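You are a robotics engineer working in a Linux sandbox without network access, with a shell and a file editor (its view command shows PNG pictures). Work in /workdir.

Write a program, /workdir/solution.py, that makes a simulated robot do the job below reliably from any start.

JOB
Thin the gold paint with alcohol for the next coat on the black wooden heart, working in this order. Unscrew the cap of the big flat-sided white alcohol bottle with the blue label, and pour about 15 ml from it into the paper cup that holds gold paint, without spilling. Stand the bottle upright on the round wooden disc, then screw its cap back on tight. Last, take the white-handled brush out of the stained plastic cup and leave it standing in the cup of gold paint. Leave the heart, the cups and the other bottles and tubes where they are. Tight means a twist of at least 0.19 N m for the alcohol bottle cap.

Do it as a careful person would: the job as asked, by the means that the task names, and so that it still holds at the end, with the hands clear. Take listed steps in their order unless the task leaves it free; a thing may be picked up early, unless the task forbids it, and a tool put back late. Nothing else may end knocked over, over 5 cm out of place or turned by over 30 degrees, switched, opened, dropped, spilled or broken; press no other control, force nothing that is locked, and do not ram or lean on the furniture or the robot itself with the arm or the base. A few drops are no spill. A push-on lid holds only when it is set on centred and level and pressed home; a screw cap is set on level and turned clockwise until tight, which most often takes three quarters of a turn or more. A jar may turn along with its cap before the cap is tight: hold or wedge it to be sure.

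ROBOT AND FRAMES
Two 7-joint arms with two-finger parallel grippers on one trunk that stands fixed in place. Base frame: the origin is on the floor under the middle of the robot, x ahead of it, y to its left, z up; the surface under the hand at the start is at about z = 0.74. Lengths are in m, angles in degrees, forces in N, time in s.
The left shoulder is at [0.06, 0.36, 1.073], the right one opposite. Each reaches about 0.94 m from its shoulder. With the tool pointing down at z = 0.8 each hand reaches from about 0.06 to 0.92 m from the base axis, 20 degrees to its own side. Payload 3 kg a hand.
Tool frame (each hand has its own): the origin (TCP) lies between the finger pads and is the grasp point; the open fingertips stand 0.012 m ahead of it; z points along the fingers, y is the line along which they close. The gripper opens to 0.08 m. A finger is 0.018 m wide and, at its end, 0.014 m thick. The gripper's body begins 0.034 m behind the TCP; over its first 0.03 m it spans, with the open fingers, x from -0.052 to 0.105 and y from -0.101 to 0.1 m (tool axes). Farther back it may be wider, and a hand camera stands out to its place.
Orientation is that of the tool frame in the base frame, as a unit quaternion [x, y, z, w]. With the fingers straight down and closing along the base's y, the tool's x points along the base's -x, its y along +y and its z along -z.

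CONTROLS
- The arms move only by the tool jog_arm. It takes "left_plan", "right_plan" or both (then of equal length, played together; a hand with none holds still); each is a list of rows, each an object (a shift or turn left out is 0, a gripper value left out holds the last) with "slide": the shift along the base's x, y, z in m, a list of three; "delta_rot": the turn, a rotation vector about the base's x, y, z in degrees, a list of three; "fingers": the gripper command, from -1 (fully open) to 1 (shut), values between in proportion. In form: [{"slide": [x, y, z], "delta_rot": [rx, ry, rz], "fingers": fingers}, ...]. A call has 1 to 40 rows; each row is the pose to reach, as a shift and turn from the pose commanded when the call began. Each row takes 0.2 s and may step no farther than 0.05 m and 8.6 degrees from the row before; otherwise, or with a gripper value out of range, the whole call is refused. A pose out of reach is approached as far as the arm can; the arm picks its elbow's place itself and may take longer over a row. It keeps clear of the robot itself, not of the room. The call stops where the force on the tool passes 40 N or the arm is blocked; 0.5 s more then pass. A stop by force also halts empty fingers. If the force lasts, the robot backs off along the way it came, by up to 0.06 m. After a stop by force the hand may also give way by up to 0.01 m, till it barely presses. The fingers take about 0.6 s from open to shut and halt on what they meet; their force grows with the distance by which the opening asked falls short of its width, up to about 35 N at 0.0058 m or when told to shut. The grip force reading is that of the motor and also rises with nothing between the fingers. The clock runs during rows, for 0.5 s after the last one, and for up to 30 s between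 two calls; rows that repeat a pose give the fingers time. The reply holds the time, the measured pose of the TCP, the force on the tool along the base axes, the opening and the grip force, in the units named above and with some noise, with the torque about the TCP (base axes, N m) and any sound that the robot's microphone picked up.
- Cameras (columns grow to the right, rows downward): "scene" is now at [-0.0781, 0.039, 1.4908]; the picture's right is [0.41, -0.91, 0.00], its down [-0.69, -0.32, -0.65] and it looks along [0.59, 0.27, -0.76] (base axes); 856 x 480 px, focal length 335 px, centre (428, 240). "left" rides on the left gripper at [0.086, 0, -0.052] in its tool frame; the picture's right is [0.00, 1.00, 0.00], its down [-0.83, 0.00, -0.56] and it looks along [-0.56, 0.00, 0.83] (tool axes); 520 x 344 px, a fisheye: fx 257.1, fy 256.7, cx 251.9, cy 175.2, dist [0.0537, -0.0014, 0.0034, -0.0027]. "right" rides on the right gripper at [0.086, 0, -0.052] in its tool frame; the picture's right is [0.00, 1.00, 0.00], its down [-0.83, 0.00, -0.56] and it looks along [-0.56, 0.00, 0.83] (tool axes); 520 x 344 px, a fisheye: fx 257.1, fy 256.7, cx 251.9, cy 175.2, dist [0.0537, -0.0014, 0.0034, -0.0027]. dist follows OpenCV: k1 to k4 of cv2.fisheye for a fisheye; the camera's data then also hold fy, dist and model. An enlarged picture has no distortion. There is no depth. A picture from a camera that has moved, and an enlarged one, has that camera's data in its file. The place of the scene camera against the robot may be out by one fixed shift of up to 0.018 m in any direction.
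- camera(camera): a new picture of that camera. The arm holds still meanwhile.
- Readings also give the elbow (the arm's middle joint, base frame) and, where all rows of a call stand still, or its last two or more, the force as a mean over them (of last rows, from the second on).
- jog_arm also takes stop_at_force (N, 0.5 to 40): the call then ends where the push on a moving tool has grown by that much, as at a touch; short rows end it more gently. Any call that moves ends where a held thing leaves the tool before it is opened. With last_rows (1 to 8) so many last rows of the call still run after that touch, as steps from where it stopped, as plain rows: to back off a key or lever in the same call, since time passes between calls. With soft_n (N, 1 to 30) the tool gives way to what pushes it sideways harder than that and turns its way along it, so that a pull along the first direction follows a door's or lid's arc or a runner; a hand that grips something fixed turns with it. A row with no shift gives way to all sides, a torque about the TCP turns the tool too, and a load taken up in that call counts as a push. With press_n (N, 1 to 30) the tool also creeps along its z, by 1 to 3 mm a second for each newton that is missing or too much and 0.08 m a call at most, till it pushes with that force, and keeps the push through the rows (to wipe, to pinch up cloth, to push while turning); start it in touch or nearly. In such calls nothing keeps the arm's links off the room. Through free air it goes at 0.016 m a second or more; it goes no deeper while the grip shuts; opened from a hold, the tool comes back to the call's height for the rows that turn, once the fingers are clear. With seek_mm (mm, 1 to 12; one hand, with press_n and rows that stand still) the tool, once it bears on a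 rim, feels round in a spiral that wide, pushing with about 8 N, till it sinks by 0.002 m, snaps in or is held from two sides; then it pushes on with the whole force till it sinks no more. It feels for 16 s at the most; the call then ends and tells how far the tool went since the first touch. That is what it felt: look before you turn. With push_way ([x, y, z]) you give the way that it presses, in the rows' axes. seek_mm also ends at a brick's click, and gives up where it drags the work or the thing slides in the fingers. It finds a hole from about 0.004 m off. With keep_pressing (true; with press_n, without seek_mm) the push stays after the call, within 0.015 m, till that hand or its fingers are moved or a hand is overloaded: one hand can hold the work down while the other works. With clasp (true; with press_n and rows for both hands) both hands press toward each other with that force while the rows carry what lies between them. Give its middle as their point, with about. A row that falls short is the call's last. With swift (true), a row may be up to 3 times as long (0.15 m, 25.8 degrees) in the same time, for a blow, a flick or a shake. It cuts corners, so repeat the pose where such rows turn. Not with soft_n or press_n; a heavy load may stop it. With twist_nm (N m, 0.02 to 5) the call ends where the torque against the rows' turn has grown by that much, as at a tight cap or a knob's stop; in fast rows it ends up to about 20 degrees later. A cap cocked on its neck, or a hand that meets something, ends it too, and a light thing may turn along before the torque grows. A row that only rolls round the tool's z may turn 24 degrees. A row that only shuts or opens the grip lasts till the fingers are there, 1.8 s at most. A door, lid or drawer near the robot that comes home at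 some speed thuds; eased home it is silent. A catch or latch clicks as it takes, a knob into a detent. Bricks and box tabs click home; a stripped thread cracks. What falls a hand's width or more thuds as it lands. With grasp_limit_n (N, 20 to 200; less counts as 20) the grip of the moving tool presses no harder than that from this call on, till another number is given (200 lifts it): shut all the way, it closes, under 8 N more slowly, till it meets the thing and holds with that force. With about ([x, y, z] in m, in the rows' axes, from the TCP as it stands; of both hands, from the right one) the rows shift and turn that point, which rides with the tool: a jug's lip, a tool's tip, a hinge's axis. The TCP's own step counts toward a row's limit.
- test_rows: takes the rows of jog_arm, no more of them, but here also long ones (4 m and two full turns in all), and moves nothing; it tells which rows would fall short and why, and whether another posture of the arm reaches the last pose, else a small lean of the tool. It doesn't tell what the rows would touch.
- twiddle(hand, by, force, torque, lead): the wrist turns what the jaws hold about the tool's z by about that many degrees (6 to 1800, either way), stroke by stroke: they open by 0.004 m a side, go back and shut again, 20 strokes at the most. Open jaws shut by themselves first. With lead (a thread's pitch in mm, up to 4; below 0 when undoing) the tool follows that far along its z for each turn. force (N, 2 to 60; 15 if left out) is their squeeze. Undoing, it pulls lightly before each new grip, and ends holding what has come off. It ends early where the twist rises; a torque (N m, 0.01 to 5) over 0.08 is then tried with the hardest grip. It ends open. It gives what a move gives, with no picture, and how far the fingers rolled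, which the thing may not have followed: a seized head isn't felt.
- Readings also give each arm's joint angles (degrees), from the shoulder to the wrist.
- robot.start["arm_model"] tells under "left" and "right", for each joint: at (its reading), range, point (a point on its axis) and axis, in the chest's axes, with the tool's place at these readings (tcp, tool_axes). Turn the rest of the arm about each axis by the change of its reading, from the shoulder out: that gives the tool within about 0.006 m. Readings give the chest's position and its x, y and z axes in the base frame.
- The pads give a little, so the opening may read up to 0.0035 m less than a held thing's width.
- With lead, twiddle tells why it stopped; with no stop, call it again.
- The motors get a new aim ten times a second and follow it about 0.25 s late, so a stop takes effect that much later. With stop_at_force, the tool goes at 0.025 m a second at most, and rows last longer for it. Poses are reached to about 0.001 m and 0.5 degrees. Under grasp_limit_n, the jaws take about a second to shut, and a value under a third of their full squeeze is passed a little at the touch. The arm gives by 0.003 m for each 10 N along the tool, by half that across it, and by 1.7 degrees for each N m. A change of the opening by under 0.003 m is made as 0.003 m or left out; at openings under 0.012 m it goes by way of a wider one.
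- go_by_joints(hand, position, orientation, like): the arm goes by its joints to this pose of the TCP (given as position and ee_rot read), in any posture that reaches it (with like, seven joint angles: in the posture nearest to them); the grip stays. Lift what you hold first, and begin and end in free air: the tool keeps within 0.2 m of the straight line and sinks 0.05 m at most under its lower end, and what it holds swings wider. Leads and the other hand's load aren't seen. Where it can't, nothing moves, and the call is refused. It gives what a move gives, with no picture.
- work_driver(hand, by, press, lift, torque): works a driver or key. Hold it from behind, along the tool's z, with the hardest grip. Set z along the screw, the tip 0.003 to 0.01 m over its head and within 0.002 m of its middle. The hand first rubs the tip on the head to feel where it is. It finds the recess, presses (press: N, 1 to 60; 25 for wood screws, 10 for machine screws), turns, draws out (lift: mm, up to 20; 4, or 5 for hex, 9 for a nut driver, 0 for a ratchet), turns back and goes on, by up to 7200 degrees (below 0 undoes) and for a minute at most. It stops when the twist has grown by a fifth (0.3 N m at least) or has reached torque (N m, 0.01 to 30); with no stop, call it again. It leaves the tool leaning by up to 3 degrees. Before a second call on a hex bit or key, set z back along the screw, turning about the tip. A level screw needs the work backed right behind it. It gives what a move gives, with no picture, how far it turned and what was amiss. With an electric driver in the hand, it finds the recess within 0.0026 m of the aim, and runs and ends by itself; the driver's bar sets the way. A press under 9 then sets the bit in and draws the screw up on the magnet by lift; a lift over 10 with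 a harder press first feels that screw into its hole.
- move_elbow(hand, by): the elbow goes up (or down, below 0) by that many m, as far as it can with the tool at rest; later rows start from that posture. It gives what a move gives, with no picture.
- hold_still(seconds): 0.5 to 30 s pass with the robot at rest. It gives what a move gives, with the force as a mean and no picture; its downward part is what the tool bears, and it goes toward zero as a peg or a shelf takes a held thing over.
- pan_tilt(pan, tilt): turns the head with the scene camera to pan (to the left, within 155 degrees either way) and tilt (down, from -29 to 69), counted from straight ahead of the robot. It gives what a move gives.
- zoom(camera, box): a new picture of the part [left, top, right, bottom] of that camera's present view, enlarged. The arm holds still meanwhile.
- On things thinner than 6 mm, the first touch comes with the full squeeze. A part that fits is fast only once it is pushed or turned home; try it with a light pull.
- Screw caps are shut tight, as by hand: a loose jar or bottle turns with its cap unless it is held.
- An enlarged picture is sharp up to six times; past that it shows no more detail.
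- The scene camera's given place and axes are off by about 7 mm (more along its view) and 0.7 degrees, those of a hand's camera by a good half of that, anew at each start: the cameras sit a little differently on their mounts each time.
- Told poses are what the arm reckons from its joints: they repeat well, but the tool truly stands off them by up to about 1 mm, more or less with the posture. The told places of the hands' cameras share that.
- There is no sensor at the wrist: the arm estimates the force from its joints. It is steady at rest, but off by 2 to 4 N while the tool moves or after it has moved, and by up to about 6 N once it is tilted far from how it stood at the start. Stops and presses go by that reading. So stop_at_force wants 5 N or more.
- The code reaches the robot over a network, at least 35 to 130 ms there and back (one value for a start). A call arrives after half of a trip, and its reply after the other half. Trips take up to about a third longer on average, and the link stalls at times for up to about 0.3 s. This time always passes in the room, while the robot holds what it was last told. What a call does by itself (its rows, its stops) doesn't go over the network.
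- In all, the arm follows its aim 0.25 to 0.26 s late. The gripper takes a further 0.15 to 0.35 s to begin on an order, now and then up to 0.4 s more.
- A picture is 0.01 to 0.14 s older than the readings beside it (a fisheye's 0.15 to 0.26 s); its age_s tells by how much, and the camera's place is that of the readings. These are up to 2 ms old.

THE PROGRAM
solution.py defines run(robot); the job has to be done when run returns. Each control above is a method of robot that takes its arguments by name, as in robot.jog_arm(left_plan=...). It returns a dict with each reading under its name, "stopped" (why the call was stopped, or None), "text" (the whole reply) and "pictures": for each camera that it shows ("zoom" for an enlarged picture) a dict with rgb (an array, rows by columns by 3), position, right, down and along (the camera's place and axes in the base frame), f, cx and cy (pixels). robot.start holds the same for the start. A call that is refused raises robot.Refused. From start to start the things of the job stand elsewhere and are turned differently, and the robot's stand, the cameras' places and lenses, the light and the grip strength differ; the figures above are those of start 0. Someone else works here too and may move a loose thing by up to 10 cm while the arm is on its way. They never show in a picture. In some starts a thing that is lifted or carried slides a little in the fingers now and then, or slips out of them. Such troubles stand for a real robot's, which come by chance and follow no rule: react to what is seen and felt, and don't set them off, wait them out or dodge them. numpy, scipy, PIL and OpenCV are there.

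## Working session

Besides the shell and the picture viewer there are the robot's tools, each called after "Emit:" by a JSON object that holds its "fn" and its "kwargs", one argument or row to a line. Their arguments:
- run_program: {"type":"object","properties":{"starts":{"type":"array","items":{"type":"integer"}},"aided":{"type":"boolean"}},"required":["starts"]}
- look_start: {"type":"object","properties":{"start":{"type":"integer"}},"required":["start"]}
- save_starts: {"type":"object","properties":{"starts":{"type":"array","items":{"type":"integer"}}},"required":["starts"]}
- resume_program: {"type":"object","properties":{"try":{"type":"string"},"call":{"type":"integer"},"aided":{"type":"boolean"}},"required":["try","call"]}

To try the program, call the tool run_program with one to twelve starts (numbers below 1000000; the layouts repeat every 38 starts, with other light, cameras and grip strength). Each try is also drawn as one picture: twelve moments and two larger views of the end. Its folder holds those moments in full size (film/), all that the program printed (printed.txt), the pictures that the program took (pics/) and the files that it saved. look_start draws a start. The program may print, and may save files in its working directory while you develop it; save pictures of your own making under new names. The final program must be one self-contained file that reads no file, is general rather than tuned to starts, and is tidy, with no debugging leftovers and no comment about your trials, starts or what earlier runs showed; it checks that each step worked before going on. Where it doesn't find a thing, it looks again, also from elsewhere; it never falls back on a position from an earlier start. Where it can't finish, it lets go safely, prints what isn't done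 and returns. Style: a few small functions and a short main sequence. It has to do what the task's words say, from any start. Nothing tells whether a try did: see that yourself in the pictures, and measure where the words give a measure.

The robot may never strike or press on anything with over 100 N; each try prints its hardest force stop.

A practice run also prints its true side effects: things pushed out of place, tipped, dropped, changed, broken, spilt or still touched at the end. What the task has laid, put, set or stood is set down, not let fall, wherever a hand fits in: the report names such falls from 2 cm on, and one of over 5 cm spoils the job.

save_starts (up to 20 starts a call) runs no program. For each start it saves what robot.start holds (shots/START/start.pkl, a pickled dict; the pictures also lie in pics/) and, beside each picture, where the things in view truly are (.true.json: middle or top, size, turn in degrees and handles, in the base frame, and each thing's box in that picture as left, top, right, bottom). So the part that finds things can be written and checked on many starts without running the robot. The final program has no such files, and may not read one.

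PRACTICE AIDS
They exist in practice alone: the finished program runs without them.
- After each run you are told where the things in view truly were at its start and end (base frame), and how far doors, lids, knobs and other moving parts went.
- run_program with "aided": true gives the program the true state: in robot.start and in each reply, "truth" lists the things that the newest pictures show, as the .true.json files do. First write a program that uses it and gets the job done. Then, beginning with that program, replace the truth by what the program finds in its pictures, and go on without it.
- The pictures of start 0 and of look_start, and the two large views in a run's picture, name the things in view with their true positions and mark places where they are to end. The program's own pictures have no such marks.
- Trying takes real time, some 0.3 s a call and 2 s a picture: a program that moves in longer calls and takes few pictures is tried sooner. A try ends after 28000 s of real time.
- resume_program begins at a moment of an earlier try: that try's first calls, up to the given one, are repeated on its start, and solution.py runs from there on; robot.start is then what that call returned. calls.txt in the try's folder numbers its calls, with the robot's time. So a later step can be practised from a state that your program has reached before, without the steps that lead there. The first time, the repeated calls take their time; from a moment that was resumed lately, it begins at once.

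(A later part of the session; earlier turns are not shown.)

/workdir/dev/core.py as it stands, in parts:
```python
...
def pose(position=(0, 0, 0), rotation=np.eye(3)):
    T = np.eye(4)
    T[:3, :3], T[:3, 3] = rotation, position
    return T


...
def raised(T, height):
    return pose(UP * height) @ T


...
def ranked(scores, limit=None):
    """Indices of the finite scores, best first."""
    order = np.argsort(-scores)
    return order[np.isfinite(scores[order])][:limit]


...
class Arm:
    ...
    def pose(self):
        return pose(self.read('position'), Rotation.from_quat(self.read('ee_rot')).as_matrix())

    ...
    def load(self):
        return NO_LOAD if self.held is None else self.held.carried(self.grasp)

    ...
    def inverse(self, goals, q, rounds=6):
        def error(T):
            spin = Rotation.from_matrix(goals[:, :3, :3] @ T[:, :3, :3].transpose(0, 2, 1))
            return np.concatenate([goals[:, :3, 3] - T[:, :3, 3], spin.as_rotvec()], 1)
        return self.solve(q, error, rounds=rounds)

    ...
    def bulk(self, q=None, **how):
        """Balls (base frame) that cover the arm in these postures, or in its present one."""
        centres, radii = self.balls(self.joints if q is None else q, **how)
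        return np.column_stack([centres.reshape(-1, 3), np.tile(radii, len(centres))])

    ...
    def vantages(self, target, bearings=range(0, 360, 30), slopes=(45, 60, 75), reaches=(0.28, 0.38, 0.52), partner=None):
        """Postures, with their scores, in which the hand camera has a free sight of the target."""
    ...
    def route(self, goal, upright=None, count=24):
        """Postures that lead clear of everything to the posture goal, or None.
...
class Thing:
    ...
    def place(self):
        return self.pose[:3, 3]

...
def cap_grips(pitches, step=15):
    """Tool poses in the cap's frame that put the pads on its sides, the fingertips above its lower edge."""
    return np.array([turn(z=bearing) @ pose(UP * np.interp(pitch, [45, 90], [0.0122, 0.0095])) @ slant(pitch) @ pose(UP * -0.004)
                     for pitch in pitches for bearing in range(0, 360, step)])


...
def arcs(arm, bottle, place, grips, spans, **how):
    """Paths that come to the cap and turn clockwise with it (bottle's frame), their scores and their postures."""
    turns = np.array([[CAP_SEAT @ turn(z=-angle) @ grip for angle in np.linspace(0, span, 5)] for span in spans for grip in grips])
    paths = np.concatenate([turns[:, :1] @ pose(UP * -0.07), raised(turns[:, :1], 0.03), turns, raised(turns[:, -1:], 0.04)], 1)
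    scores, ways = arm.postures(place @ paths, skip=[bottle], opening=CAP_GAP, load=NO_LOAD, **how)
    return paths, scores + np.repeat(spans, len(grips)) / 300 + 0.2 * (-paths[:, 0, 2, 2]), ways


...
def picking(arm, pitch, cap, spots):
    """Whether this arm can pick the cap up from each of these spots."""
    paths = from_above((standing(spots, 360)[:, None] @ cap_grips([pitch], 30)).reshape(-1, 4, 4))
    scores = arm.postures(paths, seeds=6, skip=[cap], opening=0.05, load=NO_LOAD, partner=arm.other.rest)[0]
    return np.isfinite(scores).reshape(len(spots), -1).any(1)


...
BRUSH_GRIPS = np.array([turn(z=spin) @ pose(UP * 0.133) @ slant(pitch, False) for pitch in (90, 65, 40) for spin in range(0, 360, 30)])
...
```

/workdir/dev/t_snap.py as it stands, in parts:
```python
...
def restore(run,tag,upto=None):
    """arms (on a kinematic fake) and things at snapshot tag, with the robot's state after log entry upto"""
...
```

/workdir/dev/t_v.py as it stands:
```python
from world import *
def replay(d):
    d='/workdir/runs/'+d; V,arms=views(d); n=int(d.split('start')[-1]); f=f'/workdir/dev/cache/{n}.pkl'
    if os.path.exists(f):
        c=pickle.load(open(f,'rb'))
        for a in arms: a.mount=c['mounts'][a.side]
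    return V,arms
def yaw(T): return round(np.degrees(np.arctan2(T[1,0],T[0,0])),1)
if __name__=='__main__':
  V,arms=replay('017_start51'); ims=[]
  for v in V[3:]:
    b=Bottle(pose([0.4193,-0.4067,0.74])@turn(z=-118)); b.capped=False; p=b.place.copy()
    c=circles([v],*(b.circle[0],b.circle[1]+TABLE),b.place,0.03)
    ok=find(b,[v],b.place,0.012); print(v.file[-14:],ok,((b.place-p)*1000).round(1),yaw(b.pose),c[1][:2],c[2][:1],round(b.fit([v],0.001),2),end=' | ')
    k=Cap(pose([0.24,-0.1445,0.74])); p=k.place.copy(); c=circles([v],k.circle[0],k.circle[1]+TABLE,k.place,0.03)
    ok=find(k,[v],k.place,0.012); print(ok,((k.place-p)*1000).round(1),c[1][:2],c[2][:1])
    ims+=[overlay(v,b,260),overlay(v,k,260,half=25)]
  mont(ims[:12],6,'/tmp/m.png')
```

Emit:
{"fn": "run_program", "kwargs": {
  "starts": [41,47,61,64,74,75],
  "aided": true
}}

```text
start 41: the program ran to its end; ended at 1255 s after 683 calls; force stops 0; side effects: none; picture: runs/032_start41/film.png
truly, at the start (base frame, m): alcohol bottle middle [0.308, -0.517, 0.823], turned 111.0 degrees; gold paint cup middle [0.736, -0.527, 0.768], turned 74.0 degrees; round blank middle [0.912, -0.22, 0.743], turned -67.0 degrees; art brush middle [0.478, -0.433, 0.814], turned -1.0 degrees; painted heart middle [0.553, -0.043, 0.795], turned 90.0 degrees; portion cup middle [0.486, 0.022, 0.766], turned -37.0 degrees; portion cup middle [0.606, -0.129, 0.766], turned -19.0 degrees; gold paint flip lid middle [0.768, -0.146, 0.836], turned to -0.0 degrees (shut 0.0, open 150.0); portion cup middle [0.495, -0.138, 0.766], turned -28.0 degrees; gold paint cap middle [0.768, -0.146, 0.824], turned 180.0 degrees; pearl paint flip lid middle [0.743, -0.202, 0.836], turned to -0.0 degrees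 (shut 0.0, open 150.0); pearl paint cap middle [0.743, -0.202, 0.824], turned 175.0 degrees; gold paint bottle middle [0.768, -0.146, 0.784], turned 180.0 degrees; pearl paint bottle middle [0.743, -0.202, 0.784], turned 175.0 degrees; tote lid middle [0.37, -0.945, 0.886], turned 90.0 degrees; alcohol bottle cap middle [0.308, -0.517, 0.902], turned 111.0 degrees
truly, at the end (base frame, m): alcohol bottle middle [0.915, -0.224, 0.829], turned 1.0 degrees; gold paint cup middle [0.737, -0.526, 0.768], turned 72.0 degrees; round blank middle [0.917, -0.221, 0.743], turned -73.0 degrees; art brush middle [0.764, -0.515, 0.812], turned -129.0 degrees; medium pump middle [0.36, 0.45, 0.935], slid to -0.0 (shut 0.0, open 0.013); alcohol sprayer trigger middle [0.335, 0.294, 0.92], turned to -0.0 degrees (shut 0.0, open 20.0); medium bottle middle [0.345, 0.45, 0.822], turned 90.0 degrees
truly, parts that move: gold paint flip lid turns from 0 (shut) to 150 (open) degrees: -0 at the start, -0 to -0 on the way, -0 at the end; pearl paint flip lid turns from 0 (shut) to 150 (open) degrees: -0 at the start, -0 to -0 on the way, -0 at the end; alcohol sprayer trigger turns from 0 (shut) to 20 (open) degrees: -0 at the start, -0 to -0 on the way, -0 at the end; medium pump slides from 0 (shut) to 13 (open) mm: -0 at the start, -0 to -0 on the way, -0 at the end; heat tool switch turns from 9 (shut) to -9 (open) degrees: 9 at the start, 9 to 9 on the way, 9 at the end; box lid turns from 0 (shut) to 170 (open) degrees: -0 at the start, -0 to -0 on the way, -0 at the end; kitchen scale tare button slides from 0 (shut) to 2 (open) mm: -0 at the start, -0 to -0 on the way, -0 at the end
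[1 t=12] [2 t=268] dose right [20.  0.] slid alcoh 6 t=369 err 1>2 tilt -2; 80.6:6.1/5.0 80.4:8.4/8.5 80.9:11.8/12.0 80.9:15.0/15.0 paint 12.1 h 0.093 [3 t=491] [4 t=570] pecks 1 off(tool) [0.5 0.1 0.2] z 4.7 screwed 372 one [5 t=843] < move_brush stand_brush approach travel t=903> Trouble: the left arm finds no clear way.
slid brush 7 t=928 err 1>6 tilt -0; < move_brush stand_brush approach travel t=1016> Trouble: the left arm finds no clear way.
< move_brush stand_brush approach travel t=1141> Trouble: the left arm finds no clear way.
The job is done.

start 47: the program ran to its end; ended at 904 s after 462 calls; force stops 0; side effects: none; picture: runs/032_start47/film.png
truly, at the start (base frame, m): alcohol bottle middle [0.933, 0.157, 0.823], turned -65.0 degrees; gold paint cup middle [0.664, 0.104, 0.768], turned -8.0 degrees; round blank middle [0.236, 0.026, 0.743], turned -77.0 degrees; art brush middle [0.822, 0.233, 0.814], turned 179.0 degrees; gold paint flip lid middle [0.532, -0.054, 0.836], turned to -0.0 degrees (shut 0.0, open 150.0); red paint tube middle [0.624, 0.26, 0.83], turned 173.0 degrees; gold paint cap middle [0.532, -0.054, 0.824], turned -1.0 degrees; texture paste tube middle [0.68, 0.289, 0.837], turned 169.0 degrees; pearl paint flip lid middle [0.557, 0.002, 0.836], turned to -0.0 degrees (shut 0.0, open 150.0); pearl paint cap middle [0.557, 0.002, 0.824], turned -5.0 degrees; gold paint bottle middle [0.532, -0.054, 0.784], turned -1.0 degrees; tube cap middle [0.624, 0.26, 0.751], turned 173.0 degrees; red stir stick middle [0.577, 0.146, 0.791], turned -20.0 degrees; pearl paint bottle middle [0.557, 0.002, 0.784], turned -5.0 degrees; tube cap middle [0.68, 0.289, 0.754], turned 169.0 degrees; red paint cup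 middle [0.586, 0.161, 0.768], turned -6.0 degrees
truly, at the end (base frame, m): alcohol bottle middle [0.237, 0.024, 0.829], turned 12.0 degrees; gold paint cup middle [0.663, 0.102, 0.768], turned -7.0 degrees; round blank middle [0.236, 0.026, 0.743], turned -77.0 degrees; art brush middle [0.689, 0.116, 0.812], turned 117.0 degrees; tote lid middle [0.525, 0.745, 0.886], turned -90.0 degrees
truly, parts that move: gold paint flip lid turns from 0 (shut) to 150 (open) degrees: -0 at the start, -0 to -0 on the way, -0 at the end; pearl paint flip lid turns from 0 (shut) to 150 (open) degrees: -0 at the start, -0 to -0 on the way, -0 at the end; box lid turns from 0 (shut) to 170 (open) degrees: -0 at the start, -0 to -0 on the way, -0 at the end; kitchen scale tare button slides from 0 (shut) to 2 (open) mm: -0 at the start, -0 to -0 on the way, -0 at the end; alcohol sprayer trigger turns from 0 (shut) to 20 (open) degrees: -0 at the start, -0 to -0 on the way, -0 at the end
[1 t=12] [2 t=278] dose left [320. -35.] slid alcoh 4 t=467 err 3>1 tilt -0; 79.6:-1.0/0.0 81.5:-1.0/0.0 83.4:5.2/3.9 83.4:9.3/8.2 83.8:13.5/12.8 83.4:15.6/15.3 paint 14.3 h 0.066 [3 t=567] [4 t=640] pecks 1 off(tool) [-0.4  0.1  0. ] z 4.5 screwed 453 two [5 t=844] slid brush 11 t=880 err 5>6 tilt -1; The job is done.

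start 61: the program ran to its end; ended at 917 s after 466 calls; force stops 0; side effects: none; picture: runs/032_start61/film.png
truly, at the start (base frame, m): alcohol bottle middle [0.796, 0.039, 0.823], turned 161.0 degrees; gold paint cup middle [0.773, 0.285, 0.768], turned 157.0 degrees; round blank middle [0.269, 0.159, 0.743], turned -92.0 degrees; art brush middle [0.822, 0.183, 0.814], turned 179.0 degrees; gold paint flip lid middle [0.532, -0.104, 0.836], turned to -0.0 degrees (shut 0.0, open 150.0); gold paint cap middle [0.532, -0.104, 0.824], turned -1.0 degrees; pearl paint flip lid middle [0.557, -0.048, 0.836], turned to -0.0 degrees (shut 0.0, open 150.0); pearl paint cap middle [0.557, -0.048, 0.824], turned -5.0 degrees; gold paint bottle middle [0.532, -0.104, 0.784], turned -1.0 degrees; texture paste tube middle [0.68, 0.239, 0.837], turned 169.0 degrees; red paint tube middle [0.623, 0.21, 0.83], turned 173.0 degrees; pearl paint bottle middle [0.557, -0.048, 0.784], turned -5.0 degrees; portion cup middle [0.694, -0.121, 0.766], turned 161.0 degrees; portion cup middle [0.691, -0.249, 0.766], turned 157.0 degrees; alcohol bottle cap middle [0.796, 0.039, 0.902], turned 161.0 degrees; painted heart middle [0.747, -0.207, 0.795], turned -90.0 degrees
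truly, at the end (base frame, m): alcohol bottle middle [0.268, 0.158, 0.829], turned 177.0 degrees; gold paint cup middle [0.773, 0.285, 0.768], turned 158.0 degrees; round blank middle [0.269, 0.159, 0.743], turned -92.0 degrees; art brush middle [0.775, 0.255, 0.812], turned -177.0 degrees; tote lid middle [0.525, 0.695, 0.886], turned -90.0 degrees
truly, parts that move: gold paint flip lid turns from 0 (shut) to 150 (open) degrees: -0 at the start, -0 to -0 on the way, -0 at the end; pearl paint flip lid turns from 0 (shut) to 150 (open) degrees: -0 at the start, -0 to -0 on the way, -0 at the end; alcohol sprayer trigger turns from 0 (shut) to 20 (open) degrees: -0 at the start, -0 to -0 on the way, -0 at the end
[1 t=10]   REFUSED go_by_joints it found no way there; nothing moved
  REFUSED go_by_joints it found no way there; nothing moved
  REFUSED go_by_joints it found no way there; nothing moved
[2 t=283] dose left [350. -35.] slid alcoh 4 t=413 err 1>2 tilt -3; slid alcoh 5 t=424 err 2>1 tilt -0; 85.5:4.5/3.5 85.6:8.2/7.4 86.0:15.2/13.4 85.3:16.0/15.5 paint 14.0 h 0.114 [3 t=519] [4 t=569] pecks 2 off(tool) [-1.3  0.   0. ] z 3.8 screwed 447 two [5 t=774] < move_brush stand_brush approach travel t=800> Trouble: the right arm finds no clear way.
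< move_brush approach travel t=846> Trouble: the left arm finds no clear way.
slid brush 11 t=892 err 0>8 tilt 2; The job is done.

start 64: the program ran to its end; ended at 943 s after 494 calls; force stops 0; side effects: none; picture: runs/032_start64/film.png
truly, at the start (base frame, m): alcohol bottle middle [0.349, -0.261, 0.823], turned 124.0 degrees; gold paint cup middle [0.539, -0.278, 0.768], turned 25.0 degrees; round blank middle [0.905, -0.105, 0.743], turned -110.0 degrees; art brush middle [0.478, -0.433, 0.814], turned -1.0 degrees; alcohol bottle cap middle [0.349, -0.261, 0.902], turned 124.0 degrees; painted heart middle [0.553, -0.043, 0.795], turned 90.0 degrees; portion cup middle [0.486, 0.022, 0.766], turned -37.0 degrees; portion cup middle [0.495, -0.138, 0.766], turned -28.0 degrees; alcohol sprayer trigger middle [0.335, 0.294, 0.92], turned to -0.0 degrees (shut 0.0, open 20.0); stained cup middle [0.478, -0.407, 0.771], turned 159.0 degrees; portion cup middle [0.606, -0.129, 0.766], turned -19.0 degrees; texture paste tube middle [0.62, -0.489, 0.837], turned -11.0 degrees; silver stir stick middle [0.568, -0.403, 0.791], turned -93.0 degrees; silver paint cup middle [0.586, -0.405, 0.768], turned 166.0 degrees; red paint tube middle [0.677, -0.46, 0.83], turned -7.0 degrees; pouring cup middle [0.435, 0.275, 0.775], turned 90.0 degrees
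truly, at the end (base frame, m): alcohol bottle middle [0.918, -0.103, 0.829], turned -46.0 degrees; gold paint cup middle [0.539, -0.278, 0.768], turned 25.0 degrees; round blank middle [0.912, -0.104, 0.743], turned -115.0 degrees; art brush middle [0.564, -0.263, 0.812], turned 65.0 degrees; medium pump middle [0.36, 0.45, 0.935], slid to -0.0 (shut 0.0, open 0.013); alcohol sprayer trigger middle [0.335, 0.294, 0.92], turned to -0.0 degrees (shut 0.0, open 20.0); medium bottle middle [0.345, 0.45, 0.822], turned 90.0 degrees
truly, parts that move: alcohol sprayer trigger turns from 0 (shut) to 20 (open) degrees: -0 at the start, -0 to -0 on the way, -0 at the end; pearl paint flip lid turns from 0 (shut) to 150 (open) degrees: -0 at the start, -0 to -0 on the way, -0 at the end; gold paint flip lid turns from 0 (shut) to 150 (open) degrees: -0 at the start, -0 to -0 on the way, -0 at the end; medium pump slides from 0 (shut) to 13 (open) mm: -0 at the start, -0 to -0 on the way, -0 at the end; heat tool switch turns from 9 (shut) to -9 (open) degrees: 9 at the start, 9 to 9 on the way, 9 at the end
[1 t=11] [2 t=267] dose right [140.   0.] 84.8:-4.4/0.0 85.3:4.5/4.6 85.8:9.9/9.1 86.2:13.8/13.4 85.5:16.3/15.5 paint 13.7 h 0.053 [3 t=526] [4 t=616] pecks 3 off(tool) [ 1.  -0.6  0.7] z 3.7 screwed 401 one [5 t=884] The job is done.

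start 74: the program ran to its end; ended at 539 s after 257 calls; force stops 0; side effects: none; picture: runs/032_start74/film.png
truly, at the start (base frame, m): alcohol bottle middle [0.393, -0.381, 0.823], turned -42.0 degrees; gold paint cup middle [0.844, -0.378, 0.768], turned -97.0 degrees; round blank middle [0.945, -0.329, 0.743], turned 125.0 degrees; art brush middle [0.528, -0.383, 0.814], turned -1.0 degrees; alcohol bottle cap middle [0.393, -0.381, 0.902], turned -42.0 degrees; painted heart middle [0.603, 0.007, 0.795], turned 90.0 degrees; portion cup middle [0.545, -0.088, 0.766], turned -28.0 degrees; portion cup middle [0.536, 0.072, 0.766], turned -37.0 degrees; stained cup middle [0.528, -0.357, 0.771], turned 159.0 degrees; texture paste tube middle [0.67, -0.439, 0.837], turned -11.0 degrees; tote lid middle [0.42, -0.895, 0.886], turned 90.0 degrees; portion cup middle [0.656, -0.079, 0.766], turned -19.0 degrees; silver stir stick middle [0.618, -0.353, 0.791], turned -93.0 degrees; alcohol sprayer trigger middle [0.385, 0.344, 0.92], turned to -0.0 degrees (shut 0.0, open 20.0); silver paint cup middle [0.636, -0.355, 0.768], turned 166.0 degrees
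truly, at the end (base frame, m): alcohol bottle middle [0.946, -0.326, 0.829], turned 136.0 degrees; gold paint cup middle [0.844, -0.378, 0.768], turned -97.0 degrees; round blank middle [0.945, -0.329, 0.743], turned 125.0 degrees; art brush middle [0.528, -0.383, 0.814], turned -1.0 degrees; alcohol sprayer trigger middle [0.385, 0.344, 0.92], turned to -0.0 degrees (shut 0.0, open 20.0); medium bottle middle [0.395, 0.5, 0.822], turned 90.0 degrees; alcohol sprayer middle [0.385, 0.375, 0.852], turned 90.0 degrees
truly, parts that move: alcohol sprayer trigger turns from 0 (shut) to 20 (open) degrees: -0 at the start, -0 to -0 on the way, -0 at the end; medium pump slides from 0 (shut) to 13 (open) mm: -0 at the start, -0 to -0 on the way, -0 at the end; heat tool switch turns from 9 (shut) to -9 (open) degrees: 9 at the start, 9 to 9 on the way, 9 at the end; box lid turns from 0 (shut) to 170 (open) degrees: -0 at the start, -0 to -0 on the way, -0 at the end; pearl paint flip lid turns from 0 (shut) to 150 (open) degrees: -0 at the start, -0 to -0 on the way, -0 at the end; gold paint flip lid turns from 0 (shut) to 150 (open) degrees: -0 at the start, -0 to -0 on the way, -0 at the end
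[1 t=12] [2 t=228] dose right [ 60. -60.] 77.5:-0.9/0.0 79.4:-1.6/0.0 80.8:-1.9/0.0 84.1:7.2/5.7 83.9:14.8/12.8 83.5:16.3/15.9 paint 13.7 h 0.075 [3 t=458] [4 t=515] < close_bottle capping_plan t=515> Trouble: no hand reaches both the cap and the bottle.
< close_bottle capping_plan t=526> Trouble: no hand reaches both the cap and the bottle.
< close_bottle capping_plan t=530> Trouble: no hand reaches both the cap and the bottle.
< close_bottle capping_plan t=534> Trouble: no hand reaches both the cap and the bottle.
Not done: screw the cap on; stand the brush in the gold paint

start 75: the program ran to its end; ended at 575 s after 292 calls; force stops 0; side effects: none; picture: runs/032_start75/film.png
truly, at the start (base frame, m): alcohol bottle middle [0.348, -0.221, 0.823], turned -130.0 degrees; gold paint cup middle [0.527, -0.216, 0.768], turned 17.0 degrees; round blank middle [0.956, -0.221, 0.743], turned 50.0 degrees; art brush middle [0.528, -0.383, 0.814], turned -1.0 degrees; alcohol bottle cap middle [0.348, -0.221, 0.902], turned -130.0 degrees; stained cup middle [0.528, -0.357, 0.771], turned 159.0 degrees; texture paste tube middle [0.67, -0.439, 0.837], turned -11.0 degrees; silver stir stick middle [0.618, -0.353, 0.791], turned -93.0 degrees; painted heart middle [0.603, 0.007, 0.795], turned 90.0 degrees; portion cup middle [0.545, -0.088, 0.766], turned -28.0 degrees; portion cup middle [0.536, 0.072, 0.766], turned -37.0 degrees; silver paint cup middle [0.636, -0.355, 0.768], turned 166.0 degrees; tube cap middle [0.67, -0.439, 0.754], turned -11.0 degrees; red paint tube middle [0.727, -0.41, 0.83], turned -7.0 degrees; portion cup middle [0.656, -0.079, 0.766], turned -19.0 degrees; tote lid middle [0.42, -0.895, 0.886], turned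 90.0 degrees
truly, at the end (base frame, m): alcohol bottle middle [0.957, -0.22, 0.829], turned 30.0 degrees; gold paint cup middle [0.527, -0.216, 0.768], turned 17.0 degrees; round blank middle [0.956, -0.221, 0.743], turned 50.0 degrees; art brush middle [0.528, -0.383, 0.814], turned -1.0 degrees; medium pump middle [0.41, 0.5, 0.935], slid to -0.0 (shut 0.0, open 0.013); alcohol sprayer trigger middle [0.385, 0.344, 0.92], turned to -0.0 degrees (shut 0.0, open 20.0); medium bottle middle [0.395, 0.5, 0.822], turned 90.0 degrees; alcohol sprayer middle [0.385, 0.375, 0.852], turned 90.0 degrees
truly, parts that move: alcohol sprayer trigger turns from 0 (shut) to 20 (open) degrees: -0 at the start, -0 to -0 on the way, -0 at the end; medium pump slides from 0 (shut) to 13 (open) mm: -0 at the start, -0 to -0 on the way, -0 at the end; heat tool switch turns from 9 (shut) to -9 (open) degrees: 9 at the start, 9 to 9 on the way, 9 at the end; box lid turns from 0 (shut) to 170 (open) degrees: -0 at the start, -0 to -0 on the way, -0 at the end; gold paint flip lid turns from 0 (shut) to 150 (open) degrees: -0 at the start, -0 to -0 on the way, -0 at the end; pearl paint flip lid turns from 0 (shut) to 150 (open) degrees: -0 at the start, -0 to -0 on the way, -0 at the end
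[1 t=13] [2 t=269] slid alcoh 5 t=350 err 2>3 tilt 3; dose right [60. 35.] slid alcoh 6 t=359 err 3>1 tilt 1; 77.1:-2.5/0.0 77.8:-2.5/0.0 79.0:-2.5/0.0 80.1:-2.5/0.0 81.2:4.8/4.6 81.6:8.4/8.3 82.0:12.5/12.3 81.8:14.6/14.7 paint 12.1 h 0.03 [3 t=501] [4 t=552] < close_bottle capping_plan t=552> Trouble: no hand reaches both the cap and the bottle.
< close_bottle capping_plan t=563> Trouble: no hand reaches both the cap and the bottle.
< close_bottle capping_plan t=568> Trouble: no hand reaches both the cap and the bottle.
< close_bottle capping_plan t=571> Trouble: no hand reaches both the cap and the bottle.
Not done: screw the cap on; stand the brush in the gold paint
```

```bash
cd /workdir; cat > dev/t_far.py <<'EOF'
from t_snap import *
for run in('032_start74','032_start75'):
    arms,things=restore(run,4); bottle,cap=things[:2]; R=arms[0]
    print(run,'bottle',bottle.place,'cap',cap.place,cap in R.room.things)
    for pitch in(90,70,55,48,40,30,20):
        out=[]
        for need in(0.007,0.003):
            s=arcs(R,bottle,bottle.pose,cap_grips([pitch]),[40],need=need,partner=R.other.rest)
            i=s[1].argmax(); out+=[np.isfinite(s[1]).sum(),s[2][i,:,3].round() if np.isfinite(s[1]).any() else None]
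        print(' ',pitch,out,picking(R,pitch,cap,cap.place[None]))
EOF
/tmp/py t_far.py; python3 - <<'EOF'
import pickle
s=pickle.load(open('/workdir/runs/032_start74/snap_4.pkl','rb'))
print(s['state']['arm_model']['right']['range'])
EOF
```

```text
032_start74 bottle [ 0.9454 -0.3248  0.746 ] cap [0.834 0.132 0.74 ] True
  90 [np.int64(0), None, np.int64(0), None] [False]
  70 [np.int64(0), None, np.int64(0), None] [False]
  55 [np.int64(2), array([74., 56., 55., 56., 56., 54., 50., 50.]), np.int64(2), array([74., 56., 55., 56., 56., 54., 50., 50.])] [False]
  48 [np.int64(2), array([79., 61., 59., 59., 56., 52., 44., 45.]), np.int64(3), array([79., 60., 59., 58., 56., 52., 43., 44.])] [False]
  40 [np.int64(1), array([79., 61., 59., 59., 58., 56., 49., 51.]), np.int64(2), array([79., 61., 59., 59., 58., 56., 49., 51.])] [False]
  30 [np.int64(1), array([71., 54., 52., 59., 61., 60., 57., 60.]), np.int64(0), None] [False]
  20 [np.int64(1), array([77., 59., 58., 64., 67., 65., 59., 62.]), np.int64(0), None] [False]
032_start75 bottle [ 0.957  -0.2192  0.746 ] cap [0.792 0.234 0.74 ] True
  90 [np.int64(0), None, np.int64(0), None] [False]
  70 [np.int64(0), None, np.int64(0), None] [False]
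  55 [np.int64(0), None, np.int64(0), None] [False]
  48 [np.int64(2), array([66., 40., 38., 43., 45., 45., 42., 45.]), np.int64(2), array([66., 40., 38., 44., 45., 45., 42., 45.])] [False]
  40 [np.int64(1), array([71., 48., 46., 49., 49., 49., 48., 51.]), np.int64(2), array([73., 51., 49., 49., 48., 47., 42., 44.])] [False]
  30 [np.int64(0), None, np.int64(0), None] [False]
  20 [np.int64(1), array([81., 52., 48., 55., 56., 51., 37., 43.]), np.int64(1), array([80., 52., 48., 54., 56., 51., 37., 43.])] [False]
[[-164.0, 164.0], [-99.0, 99.0], [-164.0, 164.0], [6.0, 174.0], [-164.0, 164.0], [-33.0, 179.0], [-209.0, 119.0]]
```

View /workdir/runs/032_start75/film.png

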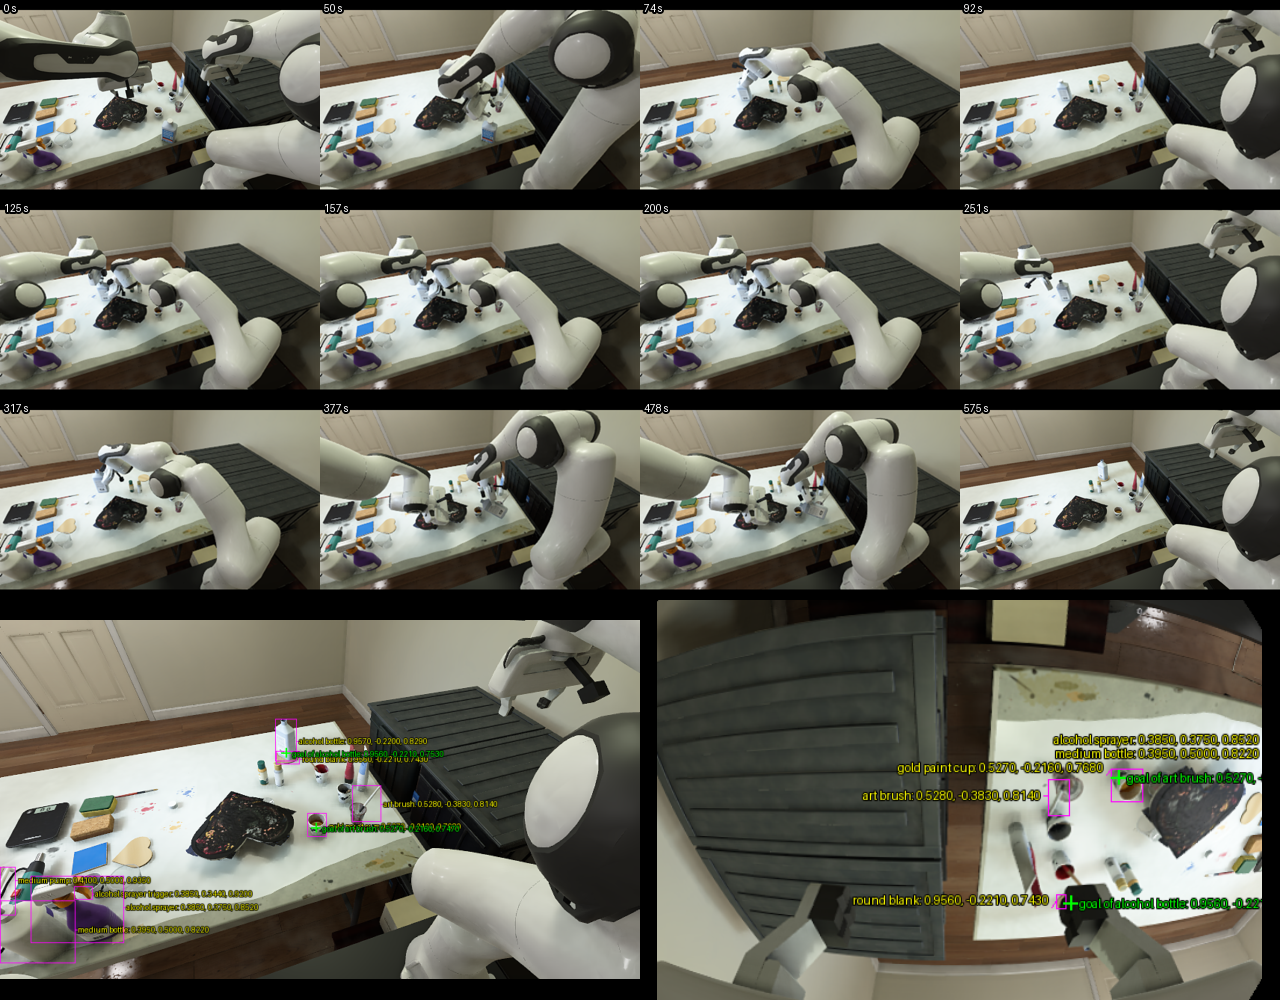

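```bash
cd /workdir; cat dev/lg.py; python3 - <<'EOF'
import json,numpy as np
from scipy.spatial.transform import Rotation as R
for run in('032_start64',):
    L=[json.loads(l) for l in open(f'runs/{run}/log.jsonl')]
    on=False;k=0
    for i,e in enumerate(L):
        a=e.get('a',e.get('args',{})); r=e['r']
        if 'clock' in r and 680<r['clock']<860 and 'right_position' in r:
            o={k:v for k,v in a.items() if k not in('right_plan','left_plan','push_way')}
            M=R.from_quat(r['right_ee_rot']).as_matrix()
            if 'seconds' in o: continue
            print(i,round(r['clock']),list(o.items())[:2] if 'hand' not in o else 'go',np.round(np.array(r['right_position'])*1000-[900,-100,900],1),'yaw %.1f p %.1f roll %.1f'%(np.degrees(np.arctan2(M[1,2],M[0,2])),np.degrees(np.arcsin(-M[2,2])),np.degrees(np.arcsin(M[2,1]))),r['right_wrist_force'],r['right_ft_torque'][2],r['right_opening'],(r['stopped'] or '')[:30])
EOF
```

```text
import sys,json,numpy as np
d=sys.argv[1]; a=int(sys.argv[2]) if len(sys.argv)>2 else 0; b=int(sys.argv[3]) if len(sys.argv)>3 else 9999
L=[json.loads(l) for l in open(f'/workdir/runs/{d}/log.jsonl')]
if a<0: a+=len(L)
for i,e in list(enumerate(L))[a:b]:
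    r,k=e['r'],e['args']
    if 'clock' not in r: print(i,e['name'],k.get('camera',''),r.get('refused','')[:100]); continue
    s='left' if 'left_plan' in k or k.get('hand')=='left' else 'right' if 'right_plan' in k or k.get('hand')=='right' else None
    if not s: print(i,e['name'],r['clock']); continue
    o={x:y for x,y in k.items() if x not in('left_plan','right_plan','position','orientation','like','hand')}
    pl=k.get(s+'_plan'); last=f"{len(pl)}r "+' '.join(f'{x[0]}={np.round(y,3)}' for x,y in pl[-1].items()) if pl else ''
    print(i,e['name'][:6],s[0],r['clock'],r[s+'_position'],'F',r[s+'_wrist_force'],'T',r[s+'_ft_torque'],'o',r[s+'_opening'],last,o or '',(r.get('stopped') or '')[:110])
333 682 [] [ 5.9 -4.6 16.9] yaw 29.5 p 55.0 roll 0.6 [2.6, 0.1, 0.4] 0.2 0.0283 
334 684 [('press_n', 30)] [ 7.4 -4.6 16.3] yaw 29.3 p 54.2 roll 0.6 [-1.2, 0.8, 29.2] 0.2 0.0283 
335 688 [('twist_nm', 0.3), ('press_n', 30)] [ 8.3 -3.5 16. ] yaw -9.3 p 53.6 roll -0.1 [0.7, 0.1, 29.1] -0.16 0.0283 
336 690 [('press_n', 4)] [ 7.  -5.2 16.5] yaw -9.5 p 54.5 roll -0.0 [2.2, 2.4, 4.5] -0.18 0.0283 
337 691 [] [ 7.1 -5.4 16.5] yaw -9.4 p 54.4 roll -0.0 [1.7, 2.0, -0.2] -0.26 0.0424 
341 695 [] [ 4.3 -4.4 12.8] yaw 29.4 p 55.9 roll 0.6 [2.2, -0.1, 0.5] 0.15 0.0424 
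342 697 [] [ 4.3 -4.5 13.7] yaw 29.5 p 55.9 roll 0.4 [2.7, -0.2, -0.8] 0.12 0.0279 
343 699 [('press_n', 30)] [ 6.1 -4.5 13.1] yaw 29.4 p 54.6 roll 0.5 [-1.1, 0.3, 29.6] 0.09 0.0279 
344 703 [('twist_nm', 0.3), ('press_n', 30)] [ 6.7 -2.4 12.7] yaw -9.6 p 54.4 roll -0.1 [0.9, 0.1, 30.1] 0.0 0.0279 
345 706 [('press_n', 4)] [ 6.  -3.7 12.8] yaw -9.8 p 55.1 roll 0.1 [2.9, 1.1, 4.4] 0.03 0.0279 
346 707 [] [ 4.6 -4.5 10.5] yaw -10.2 p 55.6 roll 0.4 [1.3, 1.0, 0.1] -0.05 0.042 
350 711 [] [ 5.1 -4.2 17.7] yaw 30.0 p 54.9 roll 0.0 [2.4, 1.3, 0.6] 0.05 0.042 
351 712 [] [ 5.4 -4.5 16.7] yaw 30.1 p 55.0 roll 0.0 [3.1, 0.5, 0.6] 0.05 0.0281 
352 714 [('press_n', 30)] [ 7.3 -4.5 15.7] yaw 29.9 p 53.6 roll 0.1 [-1.8, -1.0, 30.0] 0.14 0.0281 
353 719 [('twist_nm', 0.3), ('press_n', 30)] [ 7.7 -2.8 15.2] yaw -9.1 p 53.3 roll -0.4 [1.9, -0.3, 31.8] 0.13 0.0281 
354 721 [('press_n', 4)] [ 6.9 -3.8 16. ] yaw -9.2 p 54.2 roll -0.3 [3.5, 1.3, 3.7] 0.12 0.0281 
355 722 [] [ 6.  -4.6 12.3] yaw -9.5 p 55.3 roll -0.1 [2.0, 1.0, -0.6] 0.07 0.0422 
359 726 [] [ 4.9 -5.8 17. ] yaw 30.5 p 54.9 roll -0.1 [3.4, 0.1, 0.6] 0.13 0.0422 
360 728 [] [ 4.9 -6.  17. ] yaw 30.4 p 54.9 roll -0.2 [3.2, -0.2, 1.0] 0.15 0.0279 
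361 730 [('press_n', 30)] [ 6.7 -5.4 16.4] yaw 30.2 p 53.3 roll -0.0 [-0.6, 0.0, 30.6] 0.2 0.0279 
362 734 [('twist_nm', 0.3), ('press_n', 30)] [ 6.9 -2.  15.9] yaw -8.9 p 52.9 roll -0.4 [0.7, -1.3, 28.9] 0.08 0.0279 
363 736 [('press_n', 4)] [ 5.3 -3.6 16.5] yaw -9.2 p 54.0 roll -0.4 [2.7, 1.3, 3.9] 0.08 0.0279 
364 737 [] [ 5.3 -3.4 16.5] yaw -9.3 p 53.9 roll -0.3 [1.9, 0.7, -0.8] 0.03 0.042 
368 741 [] [ 4.9 -7.  12.8] yaw 29.8 p 56.0 roll 0.3 [1.6, -0.5, 0.1] 0.02 0.042 
369 743 [] [ 4.9 -6.9 13.4] yaw 29.8 p 56.0 roll 0.3 [2.3, -0.4, -0.2] -0.01 0.0281 
370 745 [('press_n', 30)] [ 6.9 -6.4 12.9] yaw 29.6 p 54.5 roll 0.4 [-2.2, 0.2, 30.5] 0.14 0.0281 
371 749 [('twist_nm', 0.3), ('press_n', 30)] [ 5.9 -3.7 12.5] yaw -9.1 p 54.0 roll -0.3 [2.6, 1.4, 29.5] -0.12 0.0281 
372 751 [('press_n', 4)] [ 4.9 -5.3 12.9] yaw -9.7 p 55.1 roll -0.1 [3.1, 0.9, 4.2] 0.0 0.0281 
373 753 [] [ 5.1 -5.5 13. ] yaw -9.4 p 54.9 roll -0.1 [2.0, 0.8, -1.1] -0.07 0.0422 
377 757 [] [ 3.8 -6.2 12.9] yaw 29.5 p 55.6 roll 0.3 [2.1, 0.8, 0.2] -0.11 0.0422 
378 759 [] [ 3.8 -5.9 12.9] yaw 29.3 p 55.7 roll 0.4 [2.6, 0.6, 0.2] -0.12 0.0281 
379 761 [('press_n', 30)] [ 6.  -6.1 11.8] yaw 29.4 p 54.0 roll 0.3 [-0.1, -0.1, 27.2] 0.25 0.0281 
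380 765 [('twist_nm', 0.3), ('press_n', 30)] [ 5.9 -1.9 11.6] yaw -9.5 p 53.9 roll -0.2 [1.1, -1.8, 29.8] 0.2 0.0281 
381 767 [('press_n', 4)] [ 4.  -3.6 12.2] yaw -9.9 p 55.2 roll 0.0 [3.9, 1.9, 3.9] 0.01 0.0281 
382 768 [] [ 4.  -3.6 12. ] yaw -9.9 p 55.1 roll 0.0 [3.1, 0.6, -1.2] 0.02 0.0422 
386 772 [] [ 4.7 -5.8 12.6] yaw 29.9 p 56.0 roll 0.3 [2.3, -0.4, -0.5] 0.22 0.0422 
387 774 [] [ 5.  -6.  13.1] yaw 30.1 p 56.0 roll 0.2 [2.4, 0.2, -0.7] 0.15 0.0281 
388 776 [('press_n', 30)] [ 6.5 -6.3 12.3] yaw 29.7 p 54.4 roll 0.3 [-0.9, -0.6, 29.3] 0.21 0.0281 
389 780 [('twist_nm', 0.3), ('press_n', 30)] [ 6.7 -2.6 11.9] yaw -9.4 p 54.4 roll -0.0 [1.2, -0.6, 29.7] 0.17 0.0281 
390 782 [('press_n', 4)] [ 5.1 -4.4 12.3] yaw -9.8 p 55.4 roll 0.1 [3.2, 1.6, 4.0] 0.0 0.0279 
391 784 [] [ 5.2 -4.5 12.1] yaw -9.6 p 55.3 roll 0.0 [1.8, 1.0, -1.4] -0.08 0.0422 
395 789 [] [ 3.9 -5.1 11.7] yaw 29.8 p 55.7 roll 0.4 [2.6, 0.5, -0.1] 0.18 0.0422 
396 790 [] [ 4.1 -5.2 12. ] yaw 29.9 p 55.6 roll 0.3 [2.5, 0.0, -0.3] 0.16 0.0281 
397 793 [('press_n', 30)] [ 6.  -6.5 10.8] yaw 29.8 p 54.1 roll 0.3 [0.2, -1.9, 30.3] 0.27 0.0281 
398 797 [('twist_nm', 0.3), ('press_n', 30)] [ 5.6 -2.8 10.7] yaw -9.4 p 53.8 roll -0.3 [3.5, -0.4, 30.8] -0.01 0.0281 
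399 799 [('press_n', 4)] [ 4.5 -3.5 11.1] yaw -9.7 p 54.8 roll -0.1 [3.5, 2.0, 4.1] -0.07 0.0281 
400 800 [] [ 4.6 -3.6 11.1] yaw -9.7 p 54.9 roll -0.1 [2.7, 1.3, -0.6] -0.15 0.0422 
404 804 [] [ 3.  -5.5 12.6] yaw 29.9 p 55.8 roll 0.4 [1.9, 0.7, 0.1] 0.13 0.0422 
405 806 [] [ 3.6 -6.1 12.3] yaw 30.0 p 55.7 roll 0.3 [3.1, -0.6, -0.3] 0.1 0.0279 
406 808 [('press_n', 30)] [ 5.5 -6.  11.5] yaw 29.5 p 54.6 roll 0.6 [-1.1, -2.2, 30.5] -0.02 0.0279 
407 813 [('twist_nm', 0.3), ('press_n', 30)] [ 6.2 -3.4 11.6] yaw -7.0 p 54.1 roll 0.1 [1.9, 0.3, 4.4] 0.08 0.0279 stopped in row 16 (right hand)
408 816 [('press_n', 4)] [ 6.2 -3.3 11.6] yaw -7.0 p 54.1 roll 0.1 [2.2, 0.3, 3.8] 0.07 0.0279 
409 816 [] [ 5.1 -3.1  9.5] yaw -7.0 p 54.1 roll 0.1 [2.0, 0.3, 0.6] 0.09 0.042 
413 820 [] [ 6.3 -4.4 16.7] yaw 30.6 p 55.0 roll -0.1 [2.3, -0.4, 0.9] 0.13 0.042 
414 822 [] [ 6.5 -4.8 17. ] yaw 30.6 p 55.0 roll -0.2 [2.6, -0.3, 0.7] 0.03 0.0281 
415 824 [('press_n', 30)] [ 8.2 -5.5 15.9] yaw 30.4 p 53.4 roll -0.1 [0.0, 0.5, 29.5] 0.14 0.0281 
416 828 [('twist_nm', 0.3), ('press_n', 30)] [ 7.8 -2.5 15.7] yaw -8.7 p 53.3 roll -0.6 [2.2, 1.5, 29.8] -0.08 0.0281 
417 830 [('press_n', 4)] [ 6.4 -4.3 16.2] yaw -9.1 p 54.5 roll -0.5 [3.7, 2.3, 4.6] -0.16 0.0279 
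418 832 [] [ 6.5 -4.3 16.3] yaw -8.8 p 54.4 roll -0.5 [2.9, 0.6, -1.1] -0.15 0.042 
422 836 [] [ 4.6 -6.3 12.5] yaw 29.5 p 55.4 roll 0.6 [2.2, 0.5, 0.5] 0.11 0.042 
423 837 [] [ 4.6 -6.3 12.4] yaw 29.4 p 55.6 roll 0.5 [2.7, -0.4, 0.3] 0.16 0.0279 
424 840 [('press_n', 30)] [ 6.8 -6.5 11.3] yaw 29.2 p 54.1 roll 0.6 [1.5, 0.5, 28.8] 0.19 0.0279 
425 841 [('twist_nm', 0.3), ('press_n', 30)] [ 8.  -6.8 11.7] yaw 23.5 p 54.0 roll 0.4 [1.5, -1.8, 2.9] 0.1 0.0279 stopped in row 4 (right hand):
426 843 [('press_n', 4)] [ 7.6 -7.  11.5] yaw 23.7 p 53.8 roll 0.4 [1.7, -1.8, 3.4] 0.05 0.0279 
427 844 [] [ 7.9 -6.8  9. ] yaw 23.5 p 54.0 roll 0.4 [2.8, 1.0, -0.9] 0.17 0.042 
431 847 [] [ 4.8 -4.8 17. ] yaw 30.5 p 55.1 roll -0.1 [1.5, -1.2, 0.6] 0.11 0.042 
432 849 [] [ 5.  -4.9 17.1] yaw 30.4 p 55.0 roll -0.1 [1.9, -0.4, -0.8] 0.08 0.0277 
433 851 [('press_n', 30)] [ 7.9 -5.7 16. ] yaw 30.3 p 53.1 roll -0.1 [-1.8, -2.5, 29.3] 0.16 0.0277 
434 856 [('twist_nm', 0.3), ('press_n', 30)] [ 8.3 -2.2 16. ] yaw -3.9 p 53.2 roll -0.6 [0.9, 0.4, 1.8] -0.04 0.0277 stopped in row 15 (right hand)
435 858 [('press_n', 4)] [ 8.3 -2.1 15.9] yaw -3.7 p 52.9 roll -0.7 [1.3, 0.2, 3.7] -0.04 0.0277 
436 859 [] [ 8.3 -2.1 15.9] yaw -3.7 p 53.2 roll -0.7 [2.1, 0.6, -1.1] -0.03 0.0418 
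```

```bash
cd /workdir; cat dev/fake.py; python3 dev/lg.py 032_start41 -400 -230 | grep -v "hold_still\|camera\|zoom" | awk '{print $1,$2,$3,$4,$5,$6,$7,$(NF)}' | tail -5; python3 - <<'EOF'
import json
for run,ts in(('032_start41',(903,1016,1141)),('032_start61',(800,846))):
    L=[json.loads(l) for l in open(f'/workdir/runs/{run}/log.jsonl')]
    for t in ts:
        print(run,t,[(i,e['name'],round(e['r']['clock'])) for i,e in enumerate(L) if abs(e['r'].get('clock',0)-t)<1.5])
    print([(i,e['r']['refused'][:50]) for i,e in enumerate(L) if 'refused' in e['r']])
EOF
```

```text
import sys; sys.path.insert(0,'/workdir/dev')
import numpy as np, core, truth
from scipy.spatial.transform import Rotation
class Fake:
    """kinematic stand-in for the robot"""
    class Refused(Exception): pass
    def __init__(s,n):
        s.start=truth.start(n); s.st={k:v for k,v in s.start.items() if k!='pictures'}
        s.arms={h:core.Arm(None,s.st,h,None) for h in('left','right')}; s.n=0
    def _set(s,h,q):
        T=s.arms[h].forward(q)[0][0]
        s.st[h+'_joint angles']=q.tolist(); s.st[h+'_position']=T[:3,3].tolist(); s.st[h+'_ee_rot']=Rotation.from_matrix(T[:3,:3]).as_quat().tolist()
    def go_by_joints(s,hand,position,orientation,like):
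        s._set(hand,np.array(like)); s.st['clock']+=1.5; s.n+=1; return dict(s.st,stopped=None)
    def jog_arm(s,left_plan=None,right_plan=None,**k):
        for h,pl in(('left',left_plan),('right',right_plan)):
            if not pl: continue
            a=s.arms[h]; T0=a.pose; q=a.joints[None]
            for r in pl:
                G=core.pose(T0[:3,3]+r.get('slide',[0,0,0]),core.turn(*r.get('delta_rot',[0,0,0]))[:3,:3]@T0[:3,:3])
                q,ok=a.inverse(G[None],q)
                if 'fingers' in r: s.st[h+'_opening']=(1-r['fingers'])*0.04
            s._set(h,q[0]); s.st['clock']+=0.2*len(pl)+0.5
        s.n+=1
        return dict(s.st,stopped=None,text='' if ok[0] else 'out of reach')
    def camera(s,camera): return {'pictures':{}}
def _cam(s,camera):
    p=dict(s.start['pictures'][camera]); T=s.arms[camera].pose@core.CAMERA
    p.update(position=T[:3,3],right=T[:3,0],down=T[:3,1],along=T[:3,2]); return {'pictures':{camera:p}}
Fake.camera=_cam
Fake.hold_still=lambda s,seconds: dict(s.st,stopped=None)
445 go_by_ r 859.0 [0.514, -0.4185, 0.9843] 0.0342
446 go_by_ r 860.6 [0.5225, -0.3785, 1.0188] 0.0342
449 go_by_ r 864.4 [0.5015, -0.2779, 0.9834] 0.0342
452 go_by_ r 868.3 [0.5998, -0.3046, 1.1227] 0.0342
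453 go_by_ r 870.2 [0.6308, -0.3715, 1.175] 0.0342
032_start41 903 [(473, 'go_by_joints', 903)]
032_start41 1016 [(537, 'go_by_joints', 1015), (538, 'go_by_joints', 1016)]
032_start41 1141 [(613, 'go_by_joints', 1141)]
[]
032_start61 800 [(397, 'go_by_joints', 800)]
032_start61 846 [(423, 'go_by_joints', 845), (424, 'go_by_joints', 846)]
[(34, 'it found no way there; nothing moved'), (35, 'it found no way there; nothing moved'), (36, 'it found no way there; nothing moved')]
```

```bash
cd /workdir; cat > dev/t_w.py <<'EOF'
from t_snap import *
import time
for run,n,side in(('032_start41',474,0),('032_start41',539,0),('032_start61',398,1)):
    arms,things=restore(run,5,n); a=arms[side]; o=a.other; cup,brush=things[2],things[4]
    a.held=brush; a.grasp=np.linalg.inv(BRUSH_GRIPS[0])
    print(run,a.side,a.pose[:3,3],a.joints,'tool z',a.pose[:3,2],'cup',cup.place,'other',o.joints)
    down=a.inverse(np.array([raised(a.pose,-h) for h in(0,.05,.1)]),np.tile(a.joints,(3,1)))[0]
    for kw in({},dict(slopes=(30,45,60,75)),dict(slopes=(30,),reaches=(.38,.52,.65))):
        t=time.time(); s,w=o.vantages(cup.top,partner=a.bulk(down),**kw); print('  ',kw,np.isfinite(s).sum(),s.max().round(2),round(time.time()-t,1),[o.route(w[i,0]) is not None for i in ranked(s,3)])
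EOF
/tmp/py t_w.py
```

```text
032_start41 right [ 0.7644 -0.4813  0.96  ] [ -2.9  46.8   0.2  64.8 -26.4  84.4  33.9] tool z [-0.2581 -0.4287 -0.8658] cup [ 0.7371 -0.5278  0.74  ] other [-37.4 -38.1  -1.8 132.   -1.   85.9 -38.6]
   {} 0 -inf 0.9 []
   {'slopes': (30, 45, 60, 75)} 18 0.38 1.3 [True, True, True]
   {'slopes': (30,), 'reaches': (0.38, 0.52, 0.65)} 34 0.38 0.5 [True, True, True]
032_start41 right [ 0.766  -0.4795  0.96  ] [ -2.2  46.8  -0.6  64.9 -26.1  83.8 -26.3] tool z [-0.2495 -0.4331 -0.8661] cup [ 0.7371 -0.5278  0.74  ] other [-39.6 -38.2  -0.3 132.1  -0.2  85.8 -39.9]
   {} 0 -inf 0.9 []
   {'slopes': (30, 45, 60, 75)} 12 0.46 1.3 [True, True, True]
   {'slopes': (30,), 'reaches': (0.38, 0.52, 0.65)} 31 0.44 0.5 [True, True, True]
032_start61 left [0.7739 0.2309 0.9592] [ 16.7  44.8   1.   69.3 -30.1  77.6 -33.1] tool z [ 0.0017  0.5035 -0.864 ] cup [0.7736 0.2854 0.74  ] other [-38.2 -37.8  -1.3 131.8  -0.8  86.2 -39.1]
   {} 1 0.27 0.9 [True]
   {'slopes': (30, 45, 60, 75)} 11 0.63 1.4 [True, True, True]
   {'slopes': (30,), 'reaches': (0.38, 0.52, 0.65)} 30 -0.11 0.5 [True, True, True]
```

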